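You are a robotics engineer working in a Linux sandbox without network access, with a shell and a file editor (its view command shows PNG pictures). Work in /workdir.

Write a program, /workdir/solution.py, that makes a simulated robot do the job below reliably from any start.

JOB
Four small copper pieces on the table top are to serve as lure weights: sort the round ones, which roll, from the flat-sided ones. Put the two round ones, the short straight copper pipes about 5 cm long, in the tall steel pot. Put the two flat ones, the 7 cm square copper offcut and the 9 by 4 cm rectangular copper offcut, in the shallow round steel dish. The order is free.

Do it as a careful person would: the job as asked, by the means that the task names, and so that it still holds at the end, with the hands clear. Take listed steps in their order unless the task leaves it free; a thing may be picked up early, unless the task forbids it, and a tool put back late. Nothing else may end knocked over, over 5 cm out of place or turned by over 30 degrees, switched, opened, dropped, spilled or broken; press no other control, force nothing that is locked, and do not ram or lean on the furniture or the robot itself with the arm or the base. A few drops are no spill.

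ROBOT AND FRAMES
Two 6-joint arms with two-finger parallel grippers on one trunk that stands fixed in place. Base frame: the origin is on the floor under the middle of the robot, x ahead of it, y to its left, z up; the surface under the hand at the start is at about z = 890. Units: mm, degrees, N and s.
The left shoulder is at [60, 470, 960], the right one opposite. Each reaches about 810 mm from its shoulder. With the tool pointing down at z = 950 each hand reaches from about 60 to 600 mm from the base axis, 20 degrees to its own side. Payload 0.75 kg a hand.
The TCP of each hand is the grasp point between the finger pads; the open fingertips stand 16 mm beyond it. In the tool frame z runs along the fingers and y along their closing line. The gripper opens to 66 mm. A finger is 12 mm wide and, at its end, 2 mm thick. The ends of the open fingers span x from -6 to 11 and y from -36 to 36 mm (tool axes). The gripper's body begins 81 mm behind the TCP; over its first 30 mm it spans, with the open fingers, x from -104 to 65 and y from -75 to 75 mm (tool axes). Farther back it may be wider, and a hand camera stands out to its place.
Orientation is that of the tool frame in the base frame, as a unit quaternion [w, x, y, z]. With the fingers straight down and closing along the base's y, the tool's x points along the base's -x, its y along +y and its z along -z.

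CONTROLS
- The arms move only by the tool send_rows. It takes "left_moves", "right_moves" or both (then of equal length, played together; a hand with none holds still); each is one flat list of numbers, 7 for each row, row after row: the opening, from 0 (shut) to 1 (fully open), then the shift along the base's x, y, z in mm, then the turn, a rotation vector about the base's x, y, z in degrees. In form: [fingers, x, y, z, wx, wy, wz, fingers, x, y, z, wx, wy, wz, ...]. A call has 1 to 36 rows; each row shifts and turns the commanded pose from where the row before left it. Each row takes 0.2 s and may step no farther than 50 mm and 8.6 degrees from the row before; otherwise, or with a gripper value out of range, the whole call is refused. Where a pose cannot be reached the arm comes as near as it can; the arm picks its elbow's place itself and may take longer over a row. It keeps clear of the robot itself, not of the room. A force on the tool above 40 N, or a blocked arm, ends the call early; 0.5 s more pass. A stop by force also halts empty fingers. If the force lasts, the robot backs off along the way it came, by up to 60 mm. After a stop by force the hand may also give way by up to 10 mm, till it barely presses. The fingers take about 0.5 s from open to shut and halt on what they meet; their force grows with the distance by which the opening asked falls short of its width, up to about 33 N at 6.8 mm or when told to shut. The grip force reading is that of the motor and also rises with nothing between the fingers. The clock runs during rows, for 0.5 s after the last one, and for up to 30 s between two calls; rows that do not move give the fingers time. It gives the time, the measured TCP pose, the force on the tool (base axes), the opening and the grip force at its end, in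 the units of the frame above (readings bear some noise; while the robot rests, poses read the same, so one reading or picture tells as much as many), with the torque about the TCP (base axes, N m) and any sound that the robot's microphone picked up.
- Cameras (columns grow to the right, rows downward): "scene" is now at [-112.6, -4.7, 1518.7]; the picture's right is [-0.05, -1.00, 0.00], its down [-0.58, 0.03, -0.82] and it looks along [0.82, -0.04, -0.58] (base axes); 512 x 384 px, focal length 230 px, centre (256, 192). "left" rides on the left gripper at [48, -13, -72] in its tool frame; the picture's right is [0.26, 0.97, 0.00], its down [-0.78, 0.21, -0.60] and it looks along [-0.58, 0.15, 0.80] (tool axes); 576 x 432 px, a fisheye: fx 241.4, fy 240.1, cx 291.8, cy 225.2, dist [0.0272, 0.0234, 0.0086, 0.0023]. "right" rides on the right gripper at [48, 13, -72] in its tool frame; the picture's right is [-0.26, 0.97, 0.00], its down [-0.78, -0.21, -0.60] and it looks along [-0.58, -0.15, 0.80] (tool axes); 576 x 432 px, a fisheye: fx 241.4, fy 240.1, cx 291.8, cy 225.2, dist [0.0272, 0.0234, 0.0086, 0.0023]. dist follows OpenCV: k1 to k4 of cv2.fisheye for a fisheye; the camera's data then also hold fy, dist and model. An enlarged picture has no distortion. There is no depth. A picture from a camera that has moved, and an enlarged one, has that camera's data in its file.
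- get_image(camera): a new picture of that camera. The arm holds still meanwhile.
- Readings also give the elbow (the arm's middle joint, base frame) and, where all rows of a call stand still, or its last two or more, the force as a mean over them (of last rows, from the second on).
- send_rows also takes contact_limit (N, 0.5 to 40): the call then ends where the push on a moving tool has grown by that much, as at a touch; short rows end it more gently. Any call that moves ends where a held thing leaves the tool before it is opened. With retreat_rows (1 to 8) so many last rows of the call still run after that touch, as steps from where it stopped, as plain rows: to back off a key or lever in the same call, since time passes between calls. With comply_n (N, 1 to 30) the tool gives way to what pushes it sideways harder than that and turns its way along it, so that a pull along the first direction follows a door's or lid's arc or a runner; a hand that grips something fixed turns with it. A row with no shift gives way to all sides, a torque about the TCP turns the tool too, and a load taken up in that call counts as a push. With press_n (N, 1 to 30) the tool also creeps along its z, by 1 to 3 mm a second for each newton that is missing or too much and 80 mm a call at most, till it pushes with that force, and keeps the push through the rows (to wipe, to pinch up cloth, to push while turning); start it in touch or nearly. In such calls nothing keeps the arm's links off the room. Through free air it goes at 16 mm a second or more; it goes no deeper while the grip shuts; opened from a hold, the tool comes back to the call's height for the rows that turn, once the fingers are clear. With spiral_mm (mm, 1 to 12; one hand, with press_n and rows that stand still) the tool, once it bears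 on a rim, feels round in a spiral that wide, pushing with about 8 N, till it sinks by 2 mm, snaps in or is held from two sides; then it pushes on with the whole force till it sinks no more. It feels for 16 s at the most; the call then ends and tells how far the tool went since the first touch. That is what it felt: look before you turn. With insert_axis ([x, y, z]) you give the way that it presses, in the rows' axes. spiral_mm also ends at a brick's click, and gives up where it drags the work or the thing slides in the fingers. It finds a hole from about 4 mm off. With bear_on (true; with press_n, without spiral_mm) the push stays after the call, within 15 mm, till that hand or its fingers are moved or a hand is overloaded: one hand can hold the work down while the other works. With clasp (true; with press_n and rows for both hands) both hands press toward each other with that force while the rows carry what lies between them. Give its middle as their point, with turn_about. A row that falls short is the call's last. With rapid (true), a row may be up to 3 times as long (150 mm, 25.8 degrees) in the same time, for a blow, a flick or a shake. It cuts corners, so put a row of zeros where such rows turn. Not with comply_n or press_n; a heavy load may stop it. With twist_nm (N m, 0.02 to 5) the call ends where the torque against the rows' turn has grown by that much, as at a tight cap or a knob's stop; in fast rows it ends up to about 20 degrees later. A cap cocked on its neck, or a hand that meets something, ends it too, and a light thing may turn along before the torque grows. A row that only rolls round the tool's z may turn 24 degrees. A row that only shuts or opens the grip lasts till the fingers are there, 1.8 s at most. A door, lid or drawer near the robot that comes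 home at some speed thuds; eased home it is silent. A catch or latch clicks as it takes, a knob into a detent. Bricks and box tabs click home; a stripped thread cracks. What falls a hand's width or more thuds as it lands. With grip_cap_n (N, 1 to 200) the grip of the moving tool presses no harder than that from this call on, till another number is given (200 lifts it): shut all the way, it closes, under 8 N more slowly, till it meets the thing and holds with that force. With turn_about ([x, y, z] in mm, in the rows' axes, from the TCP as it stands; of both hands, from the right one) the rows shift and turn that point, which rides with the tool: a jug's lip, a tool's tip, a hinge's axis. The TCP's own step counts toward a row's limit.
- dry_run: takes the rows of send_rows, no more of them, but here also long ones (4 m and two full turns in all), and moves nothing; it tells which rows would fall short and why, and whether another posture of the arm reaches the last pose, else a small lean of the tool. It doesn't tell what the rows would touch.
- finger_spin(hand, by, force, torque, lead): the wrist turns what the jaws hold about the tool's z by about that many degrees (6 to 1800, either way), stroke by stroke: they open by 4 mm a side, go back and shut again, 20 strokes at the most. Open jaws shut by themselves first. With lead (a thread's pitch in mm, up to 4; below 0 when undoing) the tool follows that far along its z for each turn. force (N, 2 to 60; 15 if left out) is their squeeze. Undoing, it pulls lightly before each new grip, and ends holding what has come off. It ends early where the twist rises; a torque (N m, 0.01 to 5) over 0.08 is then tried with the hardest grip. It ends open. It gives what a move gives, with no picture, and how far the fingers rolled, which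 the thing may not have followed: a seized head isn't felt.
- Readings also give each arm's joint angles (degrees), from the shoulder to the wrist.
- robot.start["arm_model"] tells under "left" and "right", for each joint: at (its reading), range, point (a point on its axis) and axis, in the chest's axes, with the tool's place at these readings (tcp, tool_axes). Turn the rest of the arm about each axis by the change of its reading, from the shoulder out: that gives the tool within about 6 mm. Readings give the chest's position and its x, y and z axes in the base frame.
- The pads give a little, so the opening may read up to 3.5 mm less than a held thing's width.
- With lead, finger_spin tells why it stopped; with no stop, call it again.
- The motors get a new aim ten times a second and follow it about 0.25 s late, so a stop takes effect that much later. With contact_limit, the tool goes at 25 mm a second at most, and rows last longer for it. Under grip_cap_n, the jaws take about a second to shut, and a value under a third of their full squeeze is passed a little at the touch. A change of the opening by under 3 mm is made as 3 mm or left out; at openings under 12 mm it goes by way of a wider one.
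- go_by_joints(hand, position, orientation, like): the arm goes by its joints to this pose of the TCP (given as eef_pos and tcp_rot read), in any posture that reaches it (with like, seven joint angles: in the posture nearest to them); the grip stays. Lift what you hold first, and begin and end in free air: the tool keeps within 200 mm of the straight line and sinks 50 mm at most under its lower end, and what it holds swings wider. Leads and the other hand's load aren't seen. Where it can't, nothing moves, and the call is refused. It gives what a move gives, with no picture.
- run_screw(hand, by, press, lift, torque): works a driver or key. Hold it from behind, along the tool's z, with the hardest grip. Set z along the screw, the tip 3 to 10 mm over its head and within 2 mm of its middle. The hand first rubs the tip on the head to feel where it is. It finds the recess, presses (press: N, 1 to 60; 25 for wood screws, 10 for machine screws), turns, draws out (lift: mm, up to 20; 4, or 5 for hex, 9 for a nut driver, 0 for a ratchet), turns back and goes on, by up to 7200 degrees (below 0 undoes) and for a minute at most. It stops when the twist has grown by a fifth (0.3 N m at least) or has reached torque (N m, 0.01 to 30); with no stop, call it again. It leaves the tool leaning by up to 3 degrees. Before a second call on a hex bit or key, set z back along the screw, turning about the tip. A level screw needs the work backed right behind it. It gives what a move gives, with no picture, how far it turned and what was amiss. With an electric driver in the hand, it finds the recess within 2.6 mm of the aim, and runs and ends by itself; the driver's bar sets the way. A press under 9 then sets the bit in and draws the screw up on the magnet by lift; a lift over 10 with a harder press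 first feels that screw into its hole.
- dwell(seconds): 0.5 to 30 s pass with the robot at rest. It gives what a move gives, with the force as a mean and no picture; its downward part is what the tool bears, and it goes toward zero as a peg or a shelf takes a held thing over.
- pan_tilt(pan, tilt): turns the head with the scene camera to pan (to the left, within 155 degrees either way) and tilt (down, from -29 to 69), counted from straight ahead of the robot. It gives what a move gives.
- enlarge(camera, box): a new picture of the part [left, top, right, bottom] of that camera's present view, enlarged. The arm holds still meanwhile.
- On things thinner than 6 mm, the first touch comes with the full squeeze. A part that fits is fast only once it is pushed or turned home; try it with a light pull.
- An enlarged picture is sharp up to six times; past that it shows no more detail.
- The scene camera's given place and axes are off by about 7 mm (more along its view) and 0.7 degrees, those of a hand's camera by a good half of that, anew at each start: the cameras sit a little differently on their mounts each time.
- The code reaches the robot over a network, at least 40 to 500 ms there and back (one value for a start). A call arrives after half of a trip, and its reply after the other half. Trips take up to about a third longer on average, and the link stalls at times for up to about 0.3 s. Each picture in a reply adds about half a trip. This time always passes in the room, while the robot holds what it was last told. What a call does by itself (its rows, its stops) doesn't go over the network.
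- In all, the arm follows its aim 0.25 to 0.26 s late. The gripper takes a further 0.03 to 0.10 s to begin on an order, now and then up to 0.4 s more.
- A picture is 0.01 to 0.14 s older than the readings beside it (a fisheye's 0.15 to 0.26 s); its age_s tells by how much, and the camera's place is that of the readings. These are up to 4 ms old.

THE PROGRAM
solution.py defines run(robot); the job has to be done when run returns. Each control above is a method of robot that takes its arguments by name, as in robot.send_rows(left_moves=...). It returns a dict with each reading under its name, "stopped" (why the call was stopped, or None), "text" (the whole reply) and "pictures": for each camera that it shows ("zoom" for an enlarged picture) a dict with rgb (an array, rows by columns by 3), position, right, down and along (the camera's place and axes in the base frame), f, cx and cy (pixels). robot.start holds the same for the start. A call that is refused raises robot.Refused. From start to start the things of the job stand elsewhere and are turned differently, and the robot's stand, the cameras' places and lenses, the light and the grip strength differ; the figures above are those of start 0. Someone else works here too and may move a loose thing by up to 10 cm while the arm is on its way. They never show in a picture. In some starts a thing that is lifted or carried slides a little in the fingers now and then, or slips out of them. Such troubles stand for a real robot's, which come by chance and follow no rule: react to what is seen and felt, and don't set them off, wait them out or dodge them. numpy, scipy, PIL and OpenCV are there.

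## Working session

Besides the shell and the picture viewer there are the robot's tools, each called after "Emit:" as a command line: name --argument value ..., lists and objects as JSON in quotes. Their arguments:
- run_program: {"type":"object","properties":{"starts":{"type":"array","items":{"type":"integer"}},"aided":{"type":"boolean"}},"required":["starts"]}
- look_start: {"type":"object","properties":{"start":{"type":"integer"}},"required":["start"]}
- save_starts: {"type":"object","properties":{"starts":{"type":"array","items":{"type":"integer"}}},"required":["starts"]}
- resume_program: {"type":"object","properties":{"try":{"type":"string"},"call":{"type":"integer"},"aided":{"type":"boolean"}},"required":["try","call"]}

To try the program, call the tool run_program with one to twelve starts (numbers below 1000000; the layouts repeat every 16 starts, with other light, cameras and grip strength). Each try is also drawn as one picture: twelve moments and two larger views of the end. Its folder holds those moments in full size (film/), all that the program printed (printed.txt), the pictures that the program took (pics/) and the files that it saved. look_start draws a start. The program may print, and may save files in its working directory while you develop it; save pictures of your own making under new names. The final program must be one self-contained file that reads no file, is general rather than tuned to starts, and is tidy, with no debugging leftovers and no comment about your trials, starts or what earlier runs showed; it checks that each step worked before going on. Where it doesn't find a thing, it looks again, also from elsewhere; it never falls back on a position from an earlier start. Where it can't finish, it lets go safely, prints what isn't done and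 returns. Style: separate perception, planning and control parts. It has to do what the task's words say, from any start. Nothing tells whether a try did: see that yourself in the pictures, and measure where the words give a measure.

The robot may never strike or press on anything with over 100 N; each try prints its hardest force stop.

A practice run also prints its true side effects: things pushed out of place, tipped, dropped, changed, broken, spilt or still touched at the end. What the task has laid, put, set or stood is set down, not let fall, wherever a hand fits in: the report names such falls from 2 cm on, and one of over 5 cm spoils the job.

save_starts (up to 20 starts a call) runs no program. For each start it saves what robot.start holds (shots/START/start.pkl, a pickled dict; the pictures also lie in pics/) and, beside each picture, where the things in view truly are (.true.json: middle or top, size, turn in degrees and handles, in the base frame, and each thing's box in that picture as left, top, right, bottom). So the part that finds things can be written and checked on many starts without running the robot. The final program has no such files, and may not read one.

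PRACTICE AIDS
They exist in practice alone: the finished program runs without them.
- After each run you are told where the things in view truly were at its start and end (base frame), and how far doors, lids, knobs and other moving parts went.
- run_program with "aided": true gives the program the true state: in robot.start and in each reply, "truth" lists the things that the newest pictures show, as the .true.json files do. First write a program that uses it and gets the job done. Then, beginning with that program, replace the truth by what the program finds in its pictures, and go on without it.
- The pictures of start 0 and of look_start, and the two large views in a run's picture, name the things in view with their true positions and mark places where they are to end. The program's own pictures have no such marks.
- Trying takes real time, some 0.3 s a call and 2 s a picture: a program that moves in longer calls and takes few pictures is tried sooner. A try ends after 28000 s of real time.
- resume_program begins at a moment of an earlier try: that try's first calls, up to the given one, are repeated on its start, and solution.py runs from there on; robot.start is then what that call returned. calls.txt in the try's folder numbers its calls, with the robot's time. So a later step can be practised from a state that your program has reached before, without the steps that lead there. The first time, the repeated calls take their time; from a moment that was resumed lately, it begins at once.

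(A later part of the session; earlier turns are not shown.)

```bash
cd /workdir && ls -la . src dev && wc -l src/*.py && cat src/a_geometry.py src/b_outlines.py
```

```text
.:
total 40
drwxr-xr-x  9 agent agent 4096 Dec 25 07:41 .
drwxr-xr-x 22 root  root  4096 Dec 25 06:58 ..
drwxr-xr-x  2 agent agent 4096 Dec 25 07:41 data
drwxr-xr-x  3 agent agent 4096 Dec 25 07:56 dev
drwxr-xr-x  2 agent agent 4096 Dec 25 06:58 pics
drwxr-xr-x 29 agent agent 4096 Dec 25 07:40 runs
drwxr-xr-x 18 agent agent 4096 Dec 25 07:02 shots
-rw-r--r--  1 agent agent  966 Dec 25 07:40 solution.py
drwxr-xr-x  2 agent agent 4096 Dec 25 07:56 src
drwxr-xr-x  3 agent agent 4096 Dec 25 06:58 start0

dev:
total 10064
drwxr-xr-x 3 agent agent    4096 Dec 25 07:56 .
drwxr-xr-x 9 agent agent    4096 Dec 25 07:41 ..
drwxr-xr-x 2 agent agent    4096 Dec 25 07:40 __pycache__
-rw-r--r-- 1 agent agent 1743723 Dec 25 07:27 a.png
-rw-r--r-- 1 agent agent   20998 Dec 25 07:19 allr.pkl
-rw-r--r-- 1 agent agent    7460 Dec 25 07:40 exp.py
-rw-r--r-- 1 agent agent   12859 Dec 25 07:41 layouts.pkl
-rw-r--r-- 1 agent agent    5170 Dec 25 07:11 lib.py
-rw-r--r-- 1 agent agent 1897529 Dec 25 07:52 m0.png
-rw-r--r-- 1 agent agent 2240078 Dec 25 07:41 m1.png
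-rw-r--r-- 1 agent agent 1728512 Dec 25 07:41 m2.png
-rw-r--r-- 1 agent agent 2541092 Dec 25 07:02 m3.png
-rw-r--r-- 1 agent agent     642 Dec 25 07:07 mont.py
-rw-r--r-- 1 agent agent    1589 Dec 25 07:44 p2.py
-rw-r--r-- 1 agent agent     990 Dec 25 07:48 p3.py
-rw-r--r-- 1 agent agent    1342 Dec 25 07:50 p4.py
-rw-r--r-- 1 agent agent    1458 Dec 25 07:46 p5.py
-rw-r--r-- 1 agent agent    1099 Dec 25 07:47 p6.py
-rw-r--r-- 1 agent agent    1384 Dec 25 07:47 p7.py
-rw-r--r-- 1 agent agent     733 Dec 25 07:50 p8.py
-rw-r--r-- 1 agent agent    1495 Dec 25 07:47 pt.py
-rw-r--r-- 1 agent agent    1654 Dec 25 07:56 q1.py
-rw-r--r-- 1 agent agent    4568 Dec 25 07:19 reg.py
-rw-r--r-- 1 agent agent    1041 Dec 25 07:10 t1.py
-rw-r--r-- 1 agent agent     344 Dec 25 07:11 t2.py
-rw-r--r-- 1 agent agent     575 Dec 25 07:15 t3.py
-rw-r--r-- 1 agent agent     522 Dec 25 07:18 t4.py
-rw-r--r-- 1 agent agent     799 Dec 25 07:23 t5.py
-rw-r--r-- 1 agent agent    1941 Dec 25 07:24 t6.py
-rw-r--r-- 1 agent agent    3364 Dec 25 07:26 t7.py

src:
total 72
drwxr-xr-x 2 agent agent  4096 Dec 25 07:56 .
drwxr-xr-x 9 agent agent  4096 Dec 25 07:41 ..
-rw-r--r-- 1 agent agent  6534 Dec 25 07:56 a_geometry.py
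-rw-r--r-- 1 agent agent  8647 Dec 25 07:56 b_outlines.py
-rw-r--r-- 1 agent agent  6748 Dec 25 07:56 c_things.py
-rw-r--r-- 1 agent agent  6537 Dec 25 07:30 d_handeye.py
-rw-r--r-- 1 agent agent  5914 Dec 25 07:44 e_kinematics.py
-rw-r--r-- 1 agent agent 12069 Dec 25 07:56 f_planning.py
-rw-r--r-- 1 agent agent  5474 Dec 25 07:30 g_arm.py
  202 src/a_geometry.py
  181 src/b_outlines.py
  162 src/c_things.py
  126 src/d_handeye.py
  118 src/e_kinematics.py
  236 src/f_planning.py
  131 src/g_arm.py
 1156 total
import copy
import itertools
from dataclasses import dataclass, field, replace

import cv2
import numpy as np
from scipy.optimize import least_squares
from scipy.spatial.distance import cdist
from scipy.spatial.transform import Rotation

# ----------------------------------------------------------------------------
# Sizes of the things and of the hand (mm, degrees)
# ----------------------------------------------------------------------------
TABLE_Z = 890.0
BRICK_SIZE = np.array([229.0, 114.0, 32.0])
BRICK_ROUNDING = 2.8
BRICK_Z = TABLE_Z + BRICK_SIZE[2]
PIPE_RADIUS, PIPE_LENGTH = 7.5, 45.5
SHEET_THICKNESS = 1.0
SHEET_CORNERS = {"square offcut": np.array([[35, 35, 0], [-5, 25, 0], [-35, -35, 0], [35, -35, 0]], float),
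                 "rectangular offcut": np.array([[40.5, 15, 0], [-45, 20, 0], [-45, -20, 0], [45, -15, 0]])}



@dataclass(frozen=True)
class Vessel:
    name: str
    rim_radius: float
    wall_radius: float
    floor_radius: float
    rim_z: float
    floor_z: float


POT = Vessel("pot", 69.0, 65.0, 63.0, TABLE_Z + 115, TABLE_Z + 4)
DISH = Vessel("dish", 75.0, 70.0, 63.0, TABLE_Z + 42, TABLE_Z + 14)

FULL_GAP = 66.0
TIP = np.array([4.0, 0.0, 16.0])  # middle between the fingertips, tool frame
TIP_HALF_WIDTH = 5.0
X, Y, Z = np.eye(3)


class Trouble(Exception):
    """A step could not be done or did not work."""


# ----------------------------------------------------------------------------
# Geometry
# ----------------------------------------------------------------------------
def unit(v):
    v = np.asarray(v, float)
    return v / np.linalg.norm(v, axis=-1, keepdims=True)


def level(v):
    return np.asarray(v, float) * [1, 1, 0]


def turn(vector):
    return Rotation.from_rotvec(np.asarray(vector, float), degrees=True).as_matrix()


def spin(angle):
    c, s = np.cos(np.radians(angle)), np.sin(np.radians(angle))
    return np.array([[c, -s, 0], [s, c, 0], [0, 0, 1]])


def pitch(angle):
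    c, s = np.cos(np.radians(angle)), np.sin(np.radians(angle))
    return np.array([[c, 0, s], [0, 1, 0], [-s, 0, c]])


def turn_of(matrix):
    return Rotation.from_matrix(matrix).as_rotvec(degrees=True)


def heading(yaw):
    a = np.radians(yaw)
    return np.stack([np.cos(a), np.sin(a), np.zeros_like(a)], -1)


def yaw_of(v):
    return np.degrees(np.arctan2(v[1], v[0]))


def wrap(angle, period=360.0):
    return (angle + period / 2) % period - period / 2


def tool_axes(pointing, closing):
    z = unit(pointing)
    y = unit(closing - z * (closing @ z))
    return np.column_stack([np.cross(y, z), y, z])


def leaning(direction, lean):
    """Downward direction that leans by some degrees toward a level direction."""
    a = np.radians(lean)
    return unit(level(direction)) * np.sin(a) - Z * np.cos(a)


def span(low, high, step):
    return np.linspace(low, high, int(round((high - low) / step)) + 1)


def lattice(*axes):
    return np.stack(np.meshgrid(*axes, indexing="ij"), -1).reshape(-1, len(axes))


def inset(corners, points):
    """How far points lie inside a level convex polygon that runs anticlockwise; below zero outside."""
    inward = np.cross(Z, unit(np.roll(corners, -1, 0) - corners))
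    return np.min(np.sum((np.asarray(points)[..., None, :] - corners) * inward, -1), -1)


@dataclass
class Pose:
    p: np.ndarray
    R: np.ndarray

    @staticmethod
    def placing(local, point, R):
        """The pose with axes R that has its point `local` at `point`."""
        return Pose(point - R @ local, R)

    def __matmul__(self, other):
        return Pose(self.at(other.p), self.R @ other.R)

    def at(self, local):
        return np.asarray(local) @ self.R.T + self.p

    def local(self, point):
        return (np.asarray(point) - self.p) @ self.R

    def inverse(self):
        return Pose(-self.p @ self.R, self.R.T)

    def shifted(self, shift):
        return Pose(self.p + shift, self.R)

    def twisted(self, twist, pivot=None):
        """Shifted by twist[:3] and turned by twist[3:] about the pivot."""
        pivot = self.p if pivot is None else pivot
        R = turn(twist[3:])
        return Pose(pivot + R @ (self.p - pivot) + twist[:3], R @ self.R)

    def twist_to(self, other):
        return np.r_[other.p - self.p, turn_of(other.R @ self.R.T)]


class View:
    """A picture with the camera that took it."""

    def __init__(self, picture):
        axes = np.column_stack([picture["right"], picture["down"], picture["along"]])
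        self.pose = Pose(np.array(picture["position"], float), Rotation.from_matrix(axes).as_matrix())
        self.focal = np.array([picture["f"], picture.get("fy", picture["f"])])
        self.centre = np.array([picture["cx"], picture["cy"]])
        self.fisheye = picture.get("dist")
        self.rgb = np.asarray(picture["rgb"], np.float32)
        self.size = np.array(self.rgb.shape[1::-1])
        self.blind = np.zeros(self.rgb.shape[:2], np.float32)

    def placed(self, pose):
        view = copy.copy(self)
        view.pose = pose
        return view

    def project(self, points):
        c = self.pose.local(points)
        if self.fisheye is None:
            return c[..., :2] / np.maximum(c[..., 2:], 1e-6) * self.focal + self.centre - 0.5
        r = np.hypot(c[..., 0], c[..., 1]) + 1e-9
        angle = np.arctan2(r, c[..., 2])
        bent = angle * np.polyval([*self.fisheye[::-1], 1], angle ** 2)
        return c[..., :2] * (bent / r)[..., None] * self.focal + self.centre

    def normals(self, points, tangents, outward):
        """Pixels of points on an outline, and its normals there toward the side of `outward`."""
        uv = self.project(points)
        along = self.project(points + 0.1 * tangents) - uv
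        normal = unit(along[..., ::-1] * [1, -1] + 1e-12)
        side = np.sum((self.project(points + 0.1 * outward) - uv) * normal, -1, keepdims=True)
        return uv, normal * np.where(side < 0, -1, 1)

    def shows(self, uv, margin=3):
        return np.all((uv > margin) & (uv < self.size - 1 - margin), -1) & (sample(self.blind, uv) < 0.5)


def sample(image, uv):
    """Values of an image at pixel positions of any array shape."""
    flat = np.asarray(uv, np.float32).reshape(-1, 2)
    padded = np.pad(flat, ((0, -len(flat) % 1024), (0, 0))).reshape(-1, 1024, 2)
    values = cv2.remap(image, padded, None, cv2.INTER_LINEAR, borderMode=cv2.BORDER_REPLICATE)
    return values.reshape(-1, *image.shape[2:])[:len(flat)].reshape(uv.shape[:-1] + image.shape[2:])


def blur(image, sigma):
    return cv2.GaussianBlur(image, (0, 0), sigma)


# ----------------------------------------------------------------------------
# Perception: finding things of known shape by their outlines
# ----------------------------------------------------------------------------
# A shape is a function of the eye's place in the thing's own frame. It gives the outline that is
# seen from there: an array of points, their tangents and their outward directions.
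def straight_edge(middle, tangent, outward, length, step=2.0):
    points = middle + span(-length / 2 + step, length / 2 - step, step)[:, None] * tangent
    return np.array([points, np.broadcast_to(tangent, points.shape), np.broadcast_to(outward, points.shape)])


def round_edge(centre, first, second, radius, angles):
    c, s, _ = heading(angles).T[..., None]
    outward = c * first + s * second
    return np.array([centre + radius * outward, c * second - s * first, outward])


def sides(size):
    """Outward direction, tangent, distance from the middle and length of a rectangle's sides."""
    return [(sign * out, tangent, depth / 2, length) for sign in (1, -1)
            for out, tangent, depth, length in ((X, Y, size[0], size[1]), (Y, X, size[1], size[0]))]


def sheet_shape(corners):
    edges = [straight_edge((a + b) / 2, unit(b - a), np.cross(unit(b - a), Z), np.linalg.norm(b - a))
             for a, b in zip(corners, np.roll(corners, -1, 0))]
    return lambda eye: np.hstack(edges)


def brick_shape(eye):
    edges = []
    for out, tangent, distance, length in sides(BRICK_SIZE):
        depth = BRICK_SIZE[2] - BRICK_ROUNDING if eye @ out > distance else BRICK_ROUNDING
        core = out * (distance - BRICK_ROUNDING) - Z * depth
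        grazed = unit(np.cross(tangent, eye - core))
        edges.append(straight_edge(core + grazed * np.copysign(BRICK_ROUNDING, grazed @ out), tangent, out,
                                   length - 6, 3.0))
    return np.hstack(edges)


def pipe_shape(eye):
    facing = unit(eye * [0, 1, 1])
    across = np.cross(facing, X)
    near = X * np.copysign(PIPE_LENGTH / 2, eye[0])
    return np.hstack([straight_edge(across * PIPE_RADIUS, X, across, PIPE_LENGTH),
                      straight_edge(-across * PIPE_RADIUS, X, -across, PIPE_LENGTH),
                      with_outward(round_edge(near, facing, across, PIPE_RADIUS, span(-80, 80, 16)), -near),
                      with_outward(round_edge(near, facing, across, PIPE_RADIUS, span(100, 260, 16)), near),
                      with_outward(round_edge(-near, facing, across, PIPE_RADIUS, span(-80, 80, 16)), -near)])


def with_outward(edge, outward):
    edge[2] = unit(outward)
    return edge


def vessel_shape(vessel):
    def shape(eye):
        across = unit(np.cross(Z, eye))
        height = vessel.rim_z - TABLE_Z
        walls = [straight_edge(out * vessel.wall_radius - Z * height / 2, Z, out, height - 24, 4.0)
                 for out in (across, -across)]
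        return np.hstack([round_edge(np.zeros(3), X, Y, vessel.rim_radius, span(0, 357, 3)), *walls])
    return shape


def outline_of(shape, pose, view):
    points, tangents, outward = shape(pose.local(view.pose.p))
    return pose.at(points), tangents @ pose.R.T, outward @ pose.R.T


def tones(rgb):
    """Lightness, redness and yellowness, on a scale that a change of light only shifts."""
    return np.log(rgb + 12) @ np.array([[0.3, 2.5, 0.5], [0.5, -2.5, 0.5], [0.2, 0, -1]], np.float32)


def edge_directions(image, faint):
    """Two channels, the cosine and sine of twice the direction across each edge; zero where there is none."""
    gx, gy = (cv2.Sobel(image, cv2.CV_32F, *order, scale=1 / 8) for order in ((1, 0), (0, 1)))
    xx, yy, xy = (gx * gx).sum(-1), (gy * gy).sum(-1), (gx * gy).sum(-1)
    return np.stack([xx - yy, 2 * xy], -1) / (xx + yy + faint ** 2)[..., None]


def doubled(normals):
    return np.stack([normals[..., 0] ** 2 - normals[..., 1] ** 2, 2 * normals[..., 0] * normals[..., 1]], -1)


def search_level(view, shape, centre, half, step, yaws, count, body=None, colour=None):
    """The likeliest poses of a shape that lies level at the height of `centre`, within `half` of it.

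    With `body`, points on the thing, it counts too how much their tones have its `colour`.
    """
    rows, columns = (np.arange(-h, h, step) for h in half[::-1])
    grid = centre + np.stack(np.broadcast_arrays(columns, rows[:, None], 0), -1)
    uv = view.project(grid)
    pixels = np.linalg.norm(view.project(centre + Y * step) - view.project(centre))
    flat = sample(blur(tones(view.rgb), max(0.4 * pixels, 0.5)), uv)
    layers = [*np.moveaxis(edge_directions(flat, 0.05), -1, 0)] + ([] if body is None else [colour(flat)])
    layers = [blur((layer * view.shows(uv)).astype(np.float32), 0.6) for layer in layers]
    eye = view.pose.p - centre

    def flattened(points):
        return (eye + (points - eye) * eye[2] / (eye[2] - points[:, 2:]))[:, :2] / step

    def mean_over(layer, cells, weights):
        reach = int(np.abs(cells).max()) + 2
        kernel = np.zeros((2 * reach + 1, 2 * reach + 1), np.float32)
        np.add.at(kernel, tuple(np.round(cells + reach).astype(int).T[::-1]), weights / len(cells))
        return cv2.filter2D(layer, -1, kernel, borderType=cv2.BORDER_CONSTANT)

    best, best_yaw = np.full(grid.shape[:2], -1.0), np.zeros(grid.shape[:2])
    for yaw in yaws:
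        points, tangents, _ = shape(eye @ spin(yaw)) @ spin(yaw).T
        cells = flattened(points)
        across = doubled(unit((flattened(points + tangents) - cells)[:, ::-1] * [1, -1] + 1e-9))
        score = mean_over(layers[0], cells, across[:, 0]) + mean_over(layers[1], cells, across[:, 1])
        if body is not None:
            score += 0.5 * mean_over(layers[2], flattened(body @ spin(yaw).T), 1.0)
        best, best_yaw = np.maximum(best, score), np.where(score > best, yaw, best_yaw)
    poses = []
    for _ in range(count):
        cell = np.unravel_index(best.argmax(), best.shape)
        poses.append(Pose(grid[cell], spin(best_yaw[cell])))
        best[np.linalg.norm(grid - grid[cell], axis=-1) < 8 * step] = -1
    return poses


def softened(errors, scale):
    """Errors whose squares add up to a cost that outliers hardly change."""
    return scale * np.sign(errors) * np.sqrt(np.log1p((errors / scale) ** 2))


def nudged(pose, change):
    return Pose(pose.p + [change[0], change[1], 0], spin(change[2]) @ pose.R)


class Edges:
    """The edges in one picture, to which outlines are fitted."""

    def __init__(self, view):
        self.view = view
        self.tones = blur(tones(view.rgb), 0.8)
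        self.directions = edge_directions(self.tones, 0.025).astype(np.float32)

    def tones_at(self, points):
        return sample(self.tones, self.view.project(points))

    def nearest(self, uv, normal, reach, inner_tone=None):
        """The strongest edge within reach along each normal, and a weight for it."""
        offsets = span(-reach, reach, 0.25)[:, None, None]
        trials = uv + offsets * normal
        step = np.linalg.norm(sample(self.tones, trials + normal) - sample(self.tones, trials - normal), axis=-1)
        weight = np.clip(np.sum(sample(self.directions, trials) * doubled(normal), -1), 0, 1)
        if inner_tone is not None:
            unlike = (sample(self.tones, trials - 3 * normal) - inner_tone) / [0.6, 0.4, 0.4]
            weight = weight * np.exp(-np.sum(unlike ** 2, -1))
        strength = np.sqrt(step) * weight * (1 - 0.3 * (offsets[..., 0] / reach) ** 2)
        best = strength.argmax(0), np.arange(len(uv))
        return trials[best], weight[best] * self.view.shows(uv)

    def fit(self, shape, pose, reaches, inner_tone=None):
        """Shifts and turns a level pose onto the edges."""
        for reach in reaches:
            outline = outline_of(shape, pose, self.view)
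            uv, normal = self.view.normals(*outline)
            found, weight = self.nearest(uv, normal, reach, inner_tone)
            points = pose.local(outline[0])

            def misfit(change):
                errors = np.sum((self.view.project(nudged(pose, change).at(points)) - found) * normal, -1)
                return np.r_[softened(errors, reach / 4) * weight, change / 10]

            pose = nudged(pose, least_squares(misfit, np.zeros(3), max_nfev=8).x)
        return pose

    def support(self, shape, pose):
        """How well edges run along the outline, from -1 to 1; up to half of it may be out of sight."""
        uv, normal = self.view.normals(*outline_of(shape, pose, self.view))
        shown = self.view.shows(uv)
        return np.sum(sample(self.directions, uv)[shown] * doubled(normal[shown])) / max(shown.sum(), len(uv) / 2)
```

```bash
cd /workdir && cat src/c_things.py src/d_handeye.py
```

```text
# ----------------------------------------------------------------------------
# Perception: the brick, the pot, the dish and the copper pieces
# ----------------------------------------------------------------------------
def ramp(value, low, high):
    return np.clip((value - low) / (high - low), 0, 1)


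class PipeKind:
    """A pipe's frame lies at its middle, with x along it."""

    name, rise = "pipe", PIPE_RADIUS
    step, yaws, least_support, least_score = 0.8, span(0, 176, 4), 0.62, 1.12
    shape = staticmethod(pipe_shape)
    body = lattice(span(-18, 18, 3), span(-6, 6, 2), [0])
    hull = np.vstack([round_edge(X * x, Y, Z, PIPE_RADIUS, span(0, 315, 45))[0]
                      for x in np.linspace(-PIPE_LENGTH / 2, PIPE_LENGTH / 2, 5)])

    @staticmethod
    def colour(tone):
        """How much a tone, counted from the brick's, looks like pipe and not like its redder mirror image."""
        coppery = np.maximum(ramp(tone[..., 1], 0, 0.15), 0.7 * ramp(tone[..., 0], 0, 0.2))
        return coppery - ramp(tone[..., 1], 0.6, 1.1) * (0.5 + 1.5 * ramp(-tone[..., 0], 0.6, 1.1))


class SheetKind:
    """A sheet's frame lies on its top face, at its centre of weight."""

    rise = SHEET_THICKNESS
    step, yaws, least_support, least_score = 1.5, span(0, 356, 4), 0.55, 1.0

    def __init__(self, name, corners):
        moments = cv2.moments(corners[:, :2].astype(np.float32))
        self.name = name
        self.corners = corners - np.array([moments["m10"], moments["m01"], 0]) / moments["m00"]
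        self.shape = sheet_shape(self.corners)
        self.hull = np.vstack([self.corners, self.shape(None)[0]])
        grid = lattice(span(-54, 54, 3), span(-54, 54, 3), [0])
        self.body = grid[inset(self.corners, grid) > 2]

    def upside_down(self):
        return SheetKind(self.name, self.corners[::-1] * [1, -1, 1])

    @staticmethod
    def colour(tone):
        """How much a tone, counted from the brick's, looks like copper sheet."""
        return ramp(tone[..., 1], 0, 0.3)


PIPE = PipeKind()
SHEETS = [SheetKind(name, corners) for name, corners in SHEET_CORNERS.items()]


@dataclass
class Piece:
    """A copper piece; its pose is in the base frame, or in the tool frame while it is held."""

    kind: object
    pose: Pose

    @property
    def hull(self):
        return self.pose.at(self.kind.hull)

    @property
    def corners(self):
        return self.pose.at(self.kind.corners)


@dataclass
class Scene:
    brick: Pose  # middle of the top; x along the brick, y away from the robot
    vessels: dict  # middle of each rim
    pipes: list = field(default_factory=list)
    sheets: list = field(default_factory=list)

    def within_brick(self, points):
        """How far points lie inside the brick's outline."""
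        return np.min(BRICK_SIZE[:2] / 2 - np.abs(self.brick.local(points)[..., :2]), -1)


def brick_tone(edges, brick):
    """The colour of the brick's clean top, which the colour of copper is judged against."""
    top = edges.tones_at(brick_grid(brick, 4.0, -5)).reshape(-1, 3)
    return np.median(top[top[:, 0] > np.median(top[:, 0])], 0)


def level_camera(view, brick):
    """The head camera's error, as a pose in its own frame, that shows in the brick's known size and height."""
    edges, changes = Edges(view), np.zeros(9)
    tone = brick_tone(edges, brick) - [0.2, 0, 0]
    outline = brick_shape(brick.local(view.pose.p))
    doubt = np.array([8, 8, 12, 1, 1, 1, 100, 100, 100])

    def changed(v):
        return Pose(v[:3], turn(v[3:6])), nudged(brick, v[6:])

    for reach in (18, 8, 3, 2):
        error, pose = changed(changes)
        uv, normal = view.placed(view.pose @ error).normals(*outline_of(lambda _: outline, pose, view))
        found, weight = edges.nearest(uv, normal, reach, tone)

        def misfit(v):
            error, pose = changed(v)
            errors = np.sum((view.placed(view.pose @ error).project(pose.at(outline[0])) - found) * normal, -1)
            return np.r_[softened(errors, reach / 3) * weight, v / doubt * reach / 2]

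        changes = least_squares(misfit, changes).x
    return changed(changes)


def find_brick(view, centre, half):
    edges = Edges(view)
    guesses = search_level(view, brick_shape, centre + Z * (BRICK_Z - centre[2]), half, 3.0, span(-180, -5, 5), 4)
    brick = max((edges.fit(brick_shape, guess, (2, 1.5)) for guess in guesses),
                key=lambda pose: edges.support(brick_shape, pose))
    return brick if edges.support(brick_shape, brick) > 0.7 else None


def find_vessel(view, vessel, centre, half, taken=()):
    """The middle of a vessel's rim; rims that the picture shows at the `taken` points are passed over."""
    edges, shape = Edges(view), vessel_shape(vessel)
    rims = [edges.fit(shape, guess, (2, 1.5))
            for guess in search_level(view, shape, centre + Z * (vessel.rim_z - centre[2]), half, 2.5, [0], 5)]
    rims = [rim for rim in rims if edges.support(shape, rim) > 0.55
            and all(unit(rim.p - view.pose.p) @ unit(point - view.pose.p) < np.cos(0.06) for point in taken)]
    return max(rims, key=lambda rim: edges.support(shape, rim)).p if rims else None


def find_pieces(edges, kind, tone, centre, half, most=1):
    """Scores and pieces of a kind that lie on the level surface through `centre`, the best first."""
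    def colour(seen):
        return kind.colour(seen - tone)

    found = []
    for guess in search_level(edges.view, kind.shape, centre + Z * kind.rise, half, kind.step, kind.yaws,
                              2 + 3 * most, kind.body, colour):
        pose = edges.fit(kind.shape, guess, (3 * kind.step, 2))
        support = edges.support(kind.shape, pose)
        score = support + 0.5 * colour(edges.tones_at(pose.at(kind.body))).mean()
        if support > kind.least_support and score > kind.least_score:
            found.append((score, Piece(kind, pose)))
    return distinct(found)[:most]


def distinct(found):
    """Drops each find that lies where a better one does."""
    kept = []
    for score, piece in sorted(found, key=lambda find: -find[0]):
        body = level(piece.pose.at(piece.kind.body))
        if all(np.mean(cdist(body, level(other.pose.at(other.kind.body))).min(1) < 3) < 0.3 for _, other in kept):
            kept.append((score, piece))
    return kept


def copper_area(view, tone, middle, radius):
    """Square millimetres of copper colour on a level disc, and the share of the disc that is in sight."""
    disc = lattice(span(-radius, radius, 1), span(-radius, radius, 1), [0])
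    uv = view.project(middle + disc[np.linalg.norm(disc, axis=1) < radius])
    shown = view.shows(uv)
    return np.sum(sample(blur(tones(view.rgb), 1), uv)[shown, 1] > tone[1] + 0.2), shown.mean()


# ----------------------------------------------------------------------------
# Perception: where a hand camera and its fingers truly are
# ----------------------------------------------------------------------------
def finger_outline(gap):
    """Points, tangents and outward directions of the finger edges that a hand camera sees."""
    points, tangents, outward = [], [], []
    for side in (1, -1):
        back = np.array([TIP[0] + TIP_HALF_WIDTH, side * (gap / 2 + 2.2), TIP[2]])
        inner = np.array([TIP[0] - TIP_HALF_WIDTH, side * gap / 2, TIP[2]])
        for start, tangent, lengths, out in (
                (back, [0.21, side * 0.41, -1], span(2, 40, 3), [1, side, 0]),
                (inner, [-0.35, side * 0.10, -1], span(2, 44, 3), [-1, -side, 0]),
                (inner, X, span(1.5, 8.5, 1), [0, -side, 1])):
            points += [start + length * np.array(tangent) for length in lengths]
            tangents += [tangent] * len(lengths)
            outward += [out] * len(lengths)
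    return np.array(points), np.array(tangents, float), np.array(outward, float)


def locate_mount(views, mount, gap):
    """The camera's pose in the tool frame, from the open fingers in some of its pictures."""
    points, tangents, outward = finger_outline(gap)
    greys = [blur(np.log(view.rgb.mean(-1) + 10), 0.8) for view in views]
    camera = views[0].placed(mount)
    _, normal = camera.normals(points, tangents, outward)

    def contrast(uv, reach):
        steps = [sample(g, uv + reach * normal) - sample(g, uv - reach * normal) for g in greys]
        return np.mean(np.clip(steps, -0.2, 0.5), 0)

    shifts = lattice(*[span(-15, 15, 1.25)] * 3)
    shift = shifts[contrast(camera.project(points - shifts[:, None]), 2.5).mean(-1).argmax()]
    for reach in (4, 2):
        trials = camera.project(points - shift) + span(-reach, reach, 0.25)[:, None, None] * normal
        strength = contrast(trials, 1.0)
        found = trials[strength.argmax(0), np.arange(len(points))]
        weight = np.clip(strength.max(0) / 0.3, 0, 1)
        fit = least_squares(lambda s: np.sum((camera.project(points - s) - found) * normal, -1) * weight,
                            shift, loss="cauchy", f_scale=0.5)
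        shift = fit.x
    agreeing = (np.abs(fit.fun) < weight) & (weight > 0.3)
    if min(half.mean() for half in np.split(agreeing, 2)) < 0.5:
        return None
    return mount.shifted(shift)


def brick_grid(brick, step, margin):
    half = BRICK_SIZE[:2] / 2 + margin
    u, v = np.meshgrid(np.arange(-half[0], half[0], step), np.arange(-half[1], half[1], step))
    return brick.at(np.stack([u, v, 0 * u], -1))


def texture(view, grid, fine, coarse):
    """The grain of the brick as seen on a grid, free of light and contrast."""
    green = np.log(sample(view.rgb[..., 1].copy(), view.project(grid)) + 10)
    grain = blur(green, fine) - blur(green, coarse)
    return grain / np.sqrt(blur(grain ** 2, 1.5 * coarse) + 0.008 ** 2)


def peak(scores):
    """Sub-pixel place and height of the best score, or None if it lies on the border."""
    i, j = np.unravel_index(scores.argmax(), scores.shape)
    if not (0 < i < scores.shape[0] - 1 and 0 < j < scores.shape[1] - 1):
        return None
    offset = [0.5 * (a - c) / (a - 2 * b + c - 1e-9) for a, b, c in (scores[i - 1:i + 2, j], scores[i, j - 1:j + 2])]
    return np.add((i, j), offset), scores[i, j]


def align_roughly(view, reference, brick):
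    """The camera pose that lays the whole brick over its picture from the head."""
    step, margin, search = 2.0, 10, 70
    wanted = texture(reference, brick_grid(brick, step, margin), 1, 6)
    grid = brick_grid(brick, step, margin + search)
    best = (-1, view.pose)
    for spin, rise in itertools.product(span(-9, 9, 3), (-12, 0, 12)):
        pose = view.pose.twisted(np.r_[0, 0, rise, 0, 0, spin], brick.p)
        found = peak(cv2.matchTemplate(texture(view.placed(pose), grid, 1, 6), wanted, cv2.TM_CCOEFF_NORMED))
        if found and found[1] > best[0]:
            row, column = found[0] * step - search
            best = (found[1], pose.shifted(-brick.R @ [column, row, 0]))
    return best[1]


def match_patches(view, reference, brick, covered, step, half, search):
    """Points of the brick's bare top, the pixels that show them, and how well they match."""
    grid = brick_grid(brick, step, search * step)
    scale = (1.0, 4.0) if step < 1 else (0.9, 3.5)
    wanted, seen = texture(reference, grid, *scale), texture(view, grid, *scale)
    hidden, inside = covered(grid), view.shows(view.project(grid))
    edge = search + half + 2
    matches = []
    for i in np.linspace(edge, grid.shape[0] - edge - 1, 9).astype(int):
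        for j in np.linspace(edge, grid.shape[1] - edge - 1, 19).astype(int):
            patch = np.s_[i - half:i + half + 1, j - half:j + half + 1]
            if hidden[patch].mean() > (0.1 if step < 1 else 0.5) or not inside[patch].all():
                continue
            window = seen[i - half - search:i + half + search + 1, j - half - search:j + half + search + 1]
            found = peak(cv2.matchTemplate(window, wanted[patch], cv2.TM_CCOEFF_NORMED))
            if found and found[1] > 0.3:
                row, column = (found[0] - search) * step
                matches.append([*grid[i, j], *view.project(grid[i, j] + brick.R @ [column, row, 0]), found[1]])
    matches = np.reshape(matches, (-1, 6))
    return matches[:, :3], matches[:, 3:5], matches[:, 5]


def locate_camera(view, reference, brick, covered, rough):
    """A hand camera's true pose and the information matrix of its twist, from the brick's grain."""
    pose = align_roughly(view, reference, brick) if rough else view.pose
    for step, half, search, slack in ((1.0, 18, 16, 3.0), (1.0, 14, 7, 1.5), (0.5, 20, 5, 0.7)):
        points, uv, weight = match_patches(view.placed(pose), reference, brick, covered, step, half, search)
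        if len(points) < 10:
            return None

        def misfit(twist):
            error = view.placed(pose.twisted(twist)).project(points) - uv
            return np.r_[(error * weight[:, None]).ravel(), twist[:3] / 20, twist[3:] / 5]

        fit = least_squares(misfit, np.zeros(6), loss="cauchy", f_scale=4 * slack)
        fit = least_squares(misfit, fit.x, loss="cauchy", f_scale=slack)
        pose = pose.twisted(fit.x)
    agreeing = np.linalg.norm(view.placed(pose).project(points) - uv, axis=1) < 1.0
    if agreeing.sum() < max(10, 0.5 * len(points)):
        return None
    return pose, fit.jac.T @ fit.jac
```

```bash
cd /workdir && cat src/e_kinematics.py src/g_arm.py
```

```text
# ----------------------------------------------------------------------------
# Planning: the arm's kinematics, with the errors that the hand camera has shown
# ----------------------------------------------------------------------------
class Kinematics:
    """Joints: waist, shoulder, elbow, forearm roll, wrist bend, tool roll; both arms counted alike."""

    MOVING = [0, 1, 3, 4, 5, 6]
    LEAST_ELBOW_BEND, LEAST_WRIST_BEND, JOINT_MARGIN = 17.0, 15.0, 5.0
    # joint offsets, sag of the joints, shift and tilt of the stand, shift and turn of the tool
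    PRIOR = np.r_[1, 1, 1, 2.5, 2.5, 3, [0.7] * 5, 12, 12, 4, 0.6, 0.6, 0.6, [1.0] * 3, [0.5] * 3]

    def __init__(self, start, side):
        model = start["arm_model"][side]
        points = np.array(model["point"])
        mirror = np.sign(model["axis"][0][2])
        self.signs = np.array([mirror, 1, 1, mirror, 1, mirror])
        self.shoulder = points[1] + start["chest position"]
        upper = points[3] - points[1]
        self.upper, self.fore = np.linalg.norm(upper), np.linalg.norm(points[5] - points[3])
        self.hand = np.linalg.norm(model["tcp"] - points[5])
        outward = unit(level(points[5] - points[1]))
        self.crook = np.degrees(np.arctan2(upper @ outward, upper[2])) - model["at"][1]
        self.limits = np.array(model["range"])[self.MOVING] + [self.JOINT_MARGIN, -self.JOINT_MARGIN]
        self.limits[2, 0] = self.crook + self.LEAST_ELBOW_BEND
        self.limits[4, 0] = self.LEAST_WRIST_BEND
        self.errors = np.zeros(len(self.PRIOR))
        self.doubt = np.diag(self.PRIOR ** 2)
        self.last_seen = None

    def joints(self, reading):
        return np.array(reading)[self.MOVING] * self.signs

    def chain(self, q):
        """The tool's pose by the motors, a point on each joint's axis, and these axes."""
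        waist = spin(q[0])
        elbow = self.shoulder + waist @ pitch(q[1] + self.crook)[:, 2] * self.upper
        fore = waist @ pitch(q[1] + q[2])
        wrist = elbow + fore[:, 2] * self.fore
        rolled = fore @ spin(q[3])
        R = rolled @ pitch(q[4]) @ spin(q[5])
        points = np.array([self.shoulder, self.shoulder, elbow, wrist, wrist, wrist])
        axes = np.array([Z, waist[:, 1], waist[:, 1], fore[:, 2], rolled[:, 1], R[:, 2]])
        return Pose(wrist + R[:, 2] * self.hand, R), points, axes

    def motor_pose(self, q):
        return self.chain(q)[0]

    def motor_joints(self, pose):
        """Joint angles for a pose by the motors; the elbow is straight where it is out of reach."""
        arm = pose.p - pose.R[:, 2] * self.hand - self.shoulder
        cosine = (arm @ arm - self.upper ** 2 - self.fore ** 2) / (2 * self.upper * self.fore)
        bend = np.arccos(np.clip(cosine, -1, 1))
        shoulder = np.arctan2(np.hypot(arm[0], arm[1]), arm[2]) - np.arctan2(
            self.fore * np.sin(bend), self.upper + self.fore * np.cos(bend))
        q = [yaw_of(arm), np.degrees(shoulder) - self.crook, np.degrees(bend) + self.crook]
        W = (spin(q[0]) @ pitch(q[1] + q[2])).T @ pose.R
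        wrist = [np.arctan2(W[1, 2], W[0, 2]), np.arccos(np.clip(W[2, 2], -1, 1)), np.arctan2(W[2, 1], -W[2, 0])]
        return np.r_[q, np.degrees(wrist)]

    def loads(self, q):
        """The torque of the arm's weight on each joint, as a share of its greatest."""
        pose, points, axes = self.chain(q)
        masses = (((points[1] + points[2]) / 2, 0.8, 1), ((points[2] + points[3]) / 2, 0.8, 2),
                  (pose.at([-8, 0, -110]), 0.9, 5))
        torque = np.zeros(6)
        for centre, mass, last in masses:
            torque[:last + 1] += mass * np.sum(np.cross(centre - points, -Z) * axes, -1)[:last + 1]
        return torque / [1, 1000, 500, 80, 80, 80]

    def error_effects(self, q):
        """The twist of the tool for a unit of each error."""
        pose, points, axes = self.chain(q)

        def hinges(hinge_axes, hinge_points):
            return np.hstack([np.radians(np.cross(hinge_axes, pose.p - hinge_points)), hinge_axes])

        def slides(slide_axes):
            return np.hstack([slide_axes, np.zeros((3, 3))])

        joints = hinges(axes, points)
        return np.vstack([joints, (joints * self.loads(q)[:, None])[1:], slides(np.eye(3)),
                          hinges(np.eye(3), np.array([400, 0, BRICK_Z])),
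                          slides(pose.R.T), hinges(pose.R.T, pose.at(TIP))]).T

    def true_pose(self, q):
        return self.motor_pose(q).twisted(self.error_effects(q) @ self.errors)

    def solve(self, pose):
        """Joint angles that truly give this pose."""
        q = self.motor_joints(pose)
        for _ in range(4):
            twist = self.error_effects(q) @ self.errors
            q = self.motor_joints(Pose(pose.p - twist[:3], turn(-twist[3:]) @ pose.R))
        return q

    def slack(self, q):
        """Degrees to the nearest joint limit; below zero the angles cannot be used."""
        return min((q - self.limits[:, 0]).min(), (self.limits[:, 1] - q).min())

    def learn(self, q, seen, noise):
        """Takes in a true tool pose seen at these angles; False if it is past belief."""
        doubt = self.doubt.copy()
        if self.last_seen is not None:
            moved = min(np.abs(q - self.last_seen).max() / 30, 1)
            doubt[:6, :6] += np.diag([0.05, 0.08, 0.08, 0.15, 0.15, 0.15]) ** 2 * (0.1 + moved)
        effects = self.error_effects(q)
        surprise = self.motor_pose(q).twist_to(seen) - effects @ self.errors
        spread = effects @ doubt @ effects.T + noise + np.diag([0.3] * 3 + [0.1] * 3) ** 2
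        self.chi = surprise @ np.linalg.solve(spread, surprise)
        if self.chi > 150:
            return False
        gain = doubt @ effects.T @ np.linalg.inv(spread)
        self.errors = self.errors + gain @ surprise
        self.doubt = doubt - gain @ effects @ doubt
        self.last_seen = q
        return True


# ----------------------------------------------------------------------------
# Control: one arm
# ----------------------------------------------------------------------------
class Link:
    """The robot, with its newest readings."""

    def __init__(self, robot):
        self.robot = robot
        self.readings = dict(robot.start)

    def call(self, name, **arguments):
        try:
            reply = getattr(self.robot, name)(**arguments)
        except self.robot.Refused as refusal:
            raise Trouble(f"{name} was refused: {refusal}") from refusal
        self.readings.update(reply)
        return reply

    def picture(self, camera):
        return View(self.call("get_image", camera=camera)["pictures"][camera])

    def enlarged(self, camera, box):
        return View(self.call("enlarge", camera=camera, box=[float(v) for v in box])["pictures"]["zoom"])


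def eased(length, speed):
    """Shares of a way, one for each row, that start and end softly."""
    count = max(1, int(np.ceil(length / (speed * 0.2))))
    weights = np.ones(count) if count < 2 else np.r_[0.5, np.ones(count - 1), 0.5, 0.2]
    return np.cumsum(weights) / weights.sum()


class Arm:
    """Moves the true tool along paths, leading each joint by what its friction holds back."""

    def __init__(self, link, side):
        self.link, self.side = link, side
        start = link.robot.start
        self.kin = Kinematics(start, side)
        self.gap = FULL_GAP
        self.lead = np.zeros(6)
        self.first_view = View(start["pictures"][side])
        w, *xyz = start[f"{side}_tcp_rot"]
        tool = Pose(np.array(start[f"{side}_eef_pos"]), Rotation.from_quat([*xyz, w]).as_matrix())
        self.mount = tool.inverse() @ self.first_view.pose
        self.calibrated = False

    def reading(self, name):
        return self.link.readings[f"{self.side}_{name}"]

    @property
    def q(self):
        return self.kin.joints(self.reading("joint angles"))

    @property
    def pose(self):
        return self.kin.true_pose(self.q)

    @property
    def width(self):
        return self.reading("gripper_width")

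    def view(self):
        return self.link.picture(self.side).placed(self.pose @ self.mount)

    def friction(self, q):
        """How far each joint trails its command while it moves slowly."""
        load = np.abs(self.kin.loads(q))
        return np.array([0.15, 0.55 + 0.75 * load[1], 0.25 + 0.25 * load[2], 0.25, 0.3, 0.25])

    def play(self, path, gaps=None, hold=1, free=True, **options):
        """Runs through joint angles, one set a row; returns why the robot stopped, if it did."""
        gaps = list(gaps) if gaps is not None else [self.gap] * len(path)
        start = reached = self.q
        command = self.kin.motor_pose(start + self.lead)
        lead, way, rows = self.lead.copy(), np.zeros(6), []
        for q, gap in zip(path, gaps):
            moves = np.abs(q - reached) > 0.08
            way = np.where(moves, np.sign(q - reached), way)
            reached = np.where(moves, q, reached)
            lead = np.where(moves, way * self.friction(q), lead)
            goal = self.kin.motor_pose(q + lead)
            twist = command.twist_to(goal)
            parts = int(max(np.linalg.norm(twist[:3]) / 48, np.linalg.norm(twist[3:]) / 8.3)) + 1
            rows += [[gap / FULL_GAP, *(twist / parts)]] * parts
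            command = goal
        self.gap = gaps[-1]
        rows += [[self.gap / FULL_GAP, 0, 0, 0, 0, 0, 0]] * hold
        for first in range(0, len(rows), 36):
            moves = [float(value) for row in rows[first:first + 36] for value in row]
            stopped = self.link.call("send_rows", **{f"{self.side}_moves": moves}, **options)["stopped"]
            if stopped:
                self.lead = np.zeros(6)
                return stopped
        self.lead = path[-1] + lead - self.q
        if free:
            friction = self.friction(self.q)
            sliding = np.abs(self.q - start) > 0.5
            self.lead = np.where(sliding & (way * (self.q - start) > 0), way * friction,
                                 np.clip(self.lead, -friction, friction))
        return None

    def line_path(self, start, goal, speed):
        twist = start.twist_to(goal)
        length = max(np.linalg.norm(twist[:3]), 4 * np.linalg.norm(twist[3:]))
        return [self.kin.solve(start.twisted(share * twist)) for share in eased(length, speed)]

    def line(self, goal, speed=100, **options):
        return self.play(self.line_path(self.pose, goal, speed), **options)

    def swing(self, goal, speed=150):
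        start, end = self.q, self.kin.solve(goal)
        twist = self.pose.twist_to(goal)
        length = max(np.linalg.norm(twist[:3]), 4.5 * np.linalg.norm(twist[3:]), 4 * np.abs(end - start).max())
        return self.play([start + share * (end - start) for share in eased(length, speed)])

    def settle(self, goal, within=1.5, tries=5):
        for _ in range(tries):
            miss = np.linalg.norm(self.pose.at(TIP) - goal.at(TIP))
            if miss < within:
                break
            q, end = self.q, self.kin.solve(goal)
            self.play([q + share * (end - q) for share in (0.5, 0.85, 1)])
        return np.linalg.norm(self.pose.at(TIP) - goal.at(TIP))

    def grip(self, gap, **options):
        self.gap = gap
        moves = [gap / FULL_GAP, 0, 0, 0, 0, 0, 0]
        return self.link.call("send_rows", **{f"{self.side}_moves": moves}, **options)["stopped"]
```

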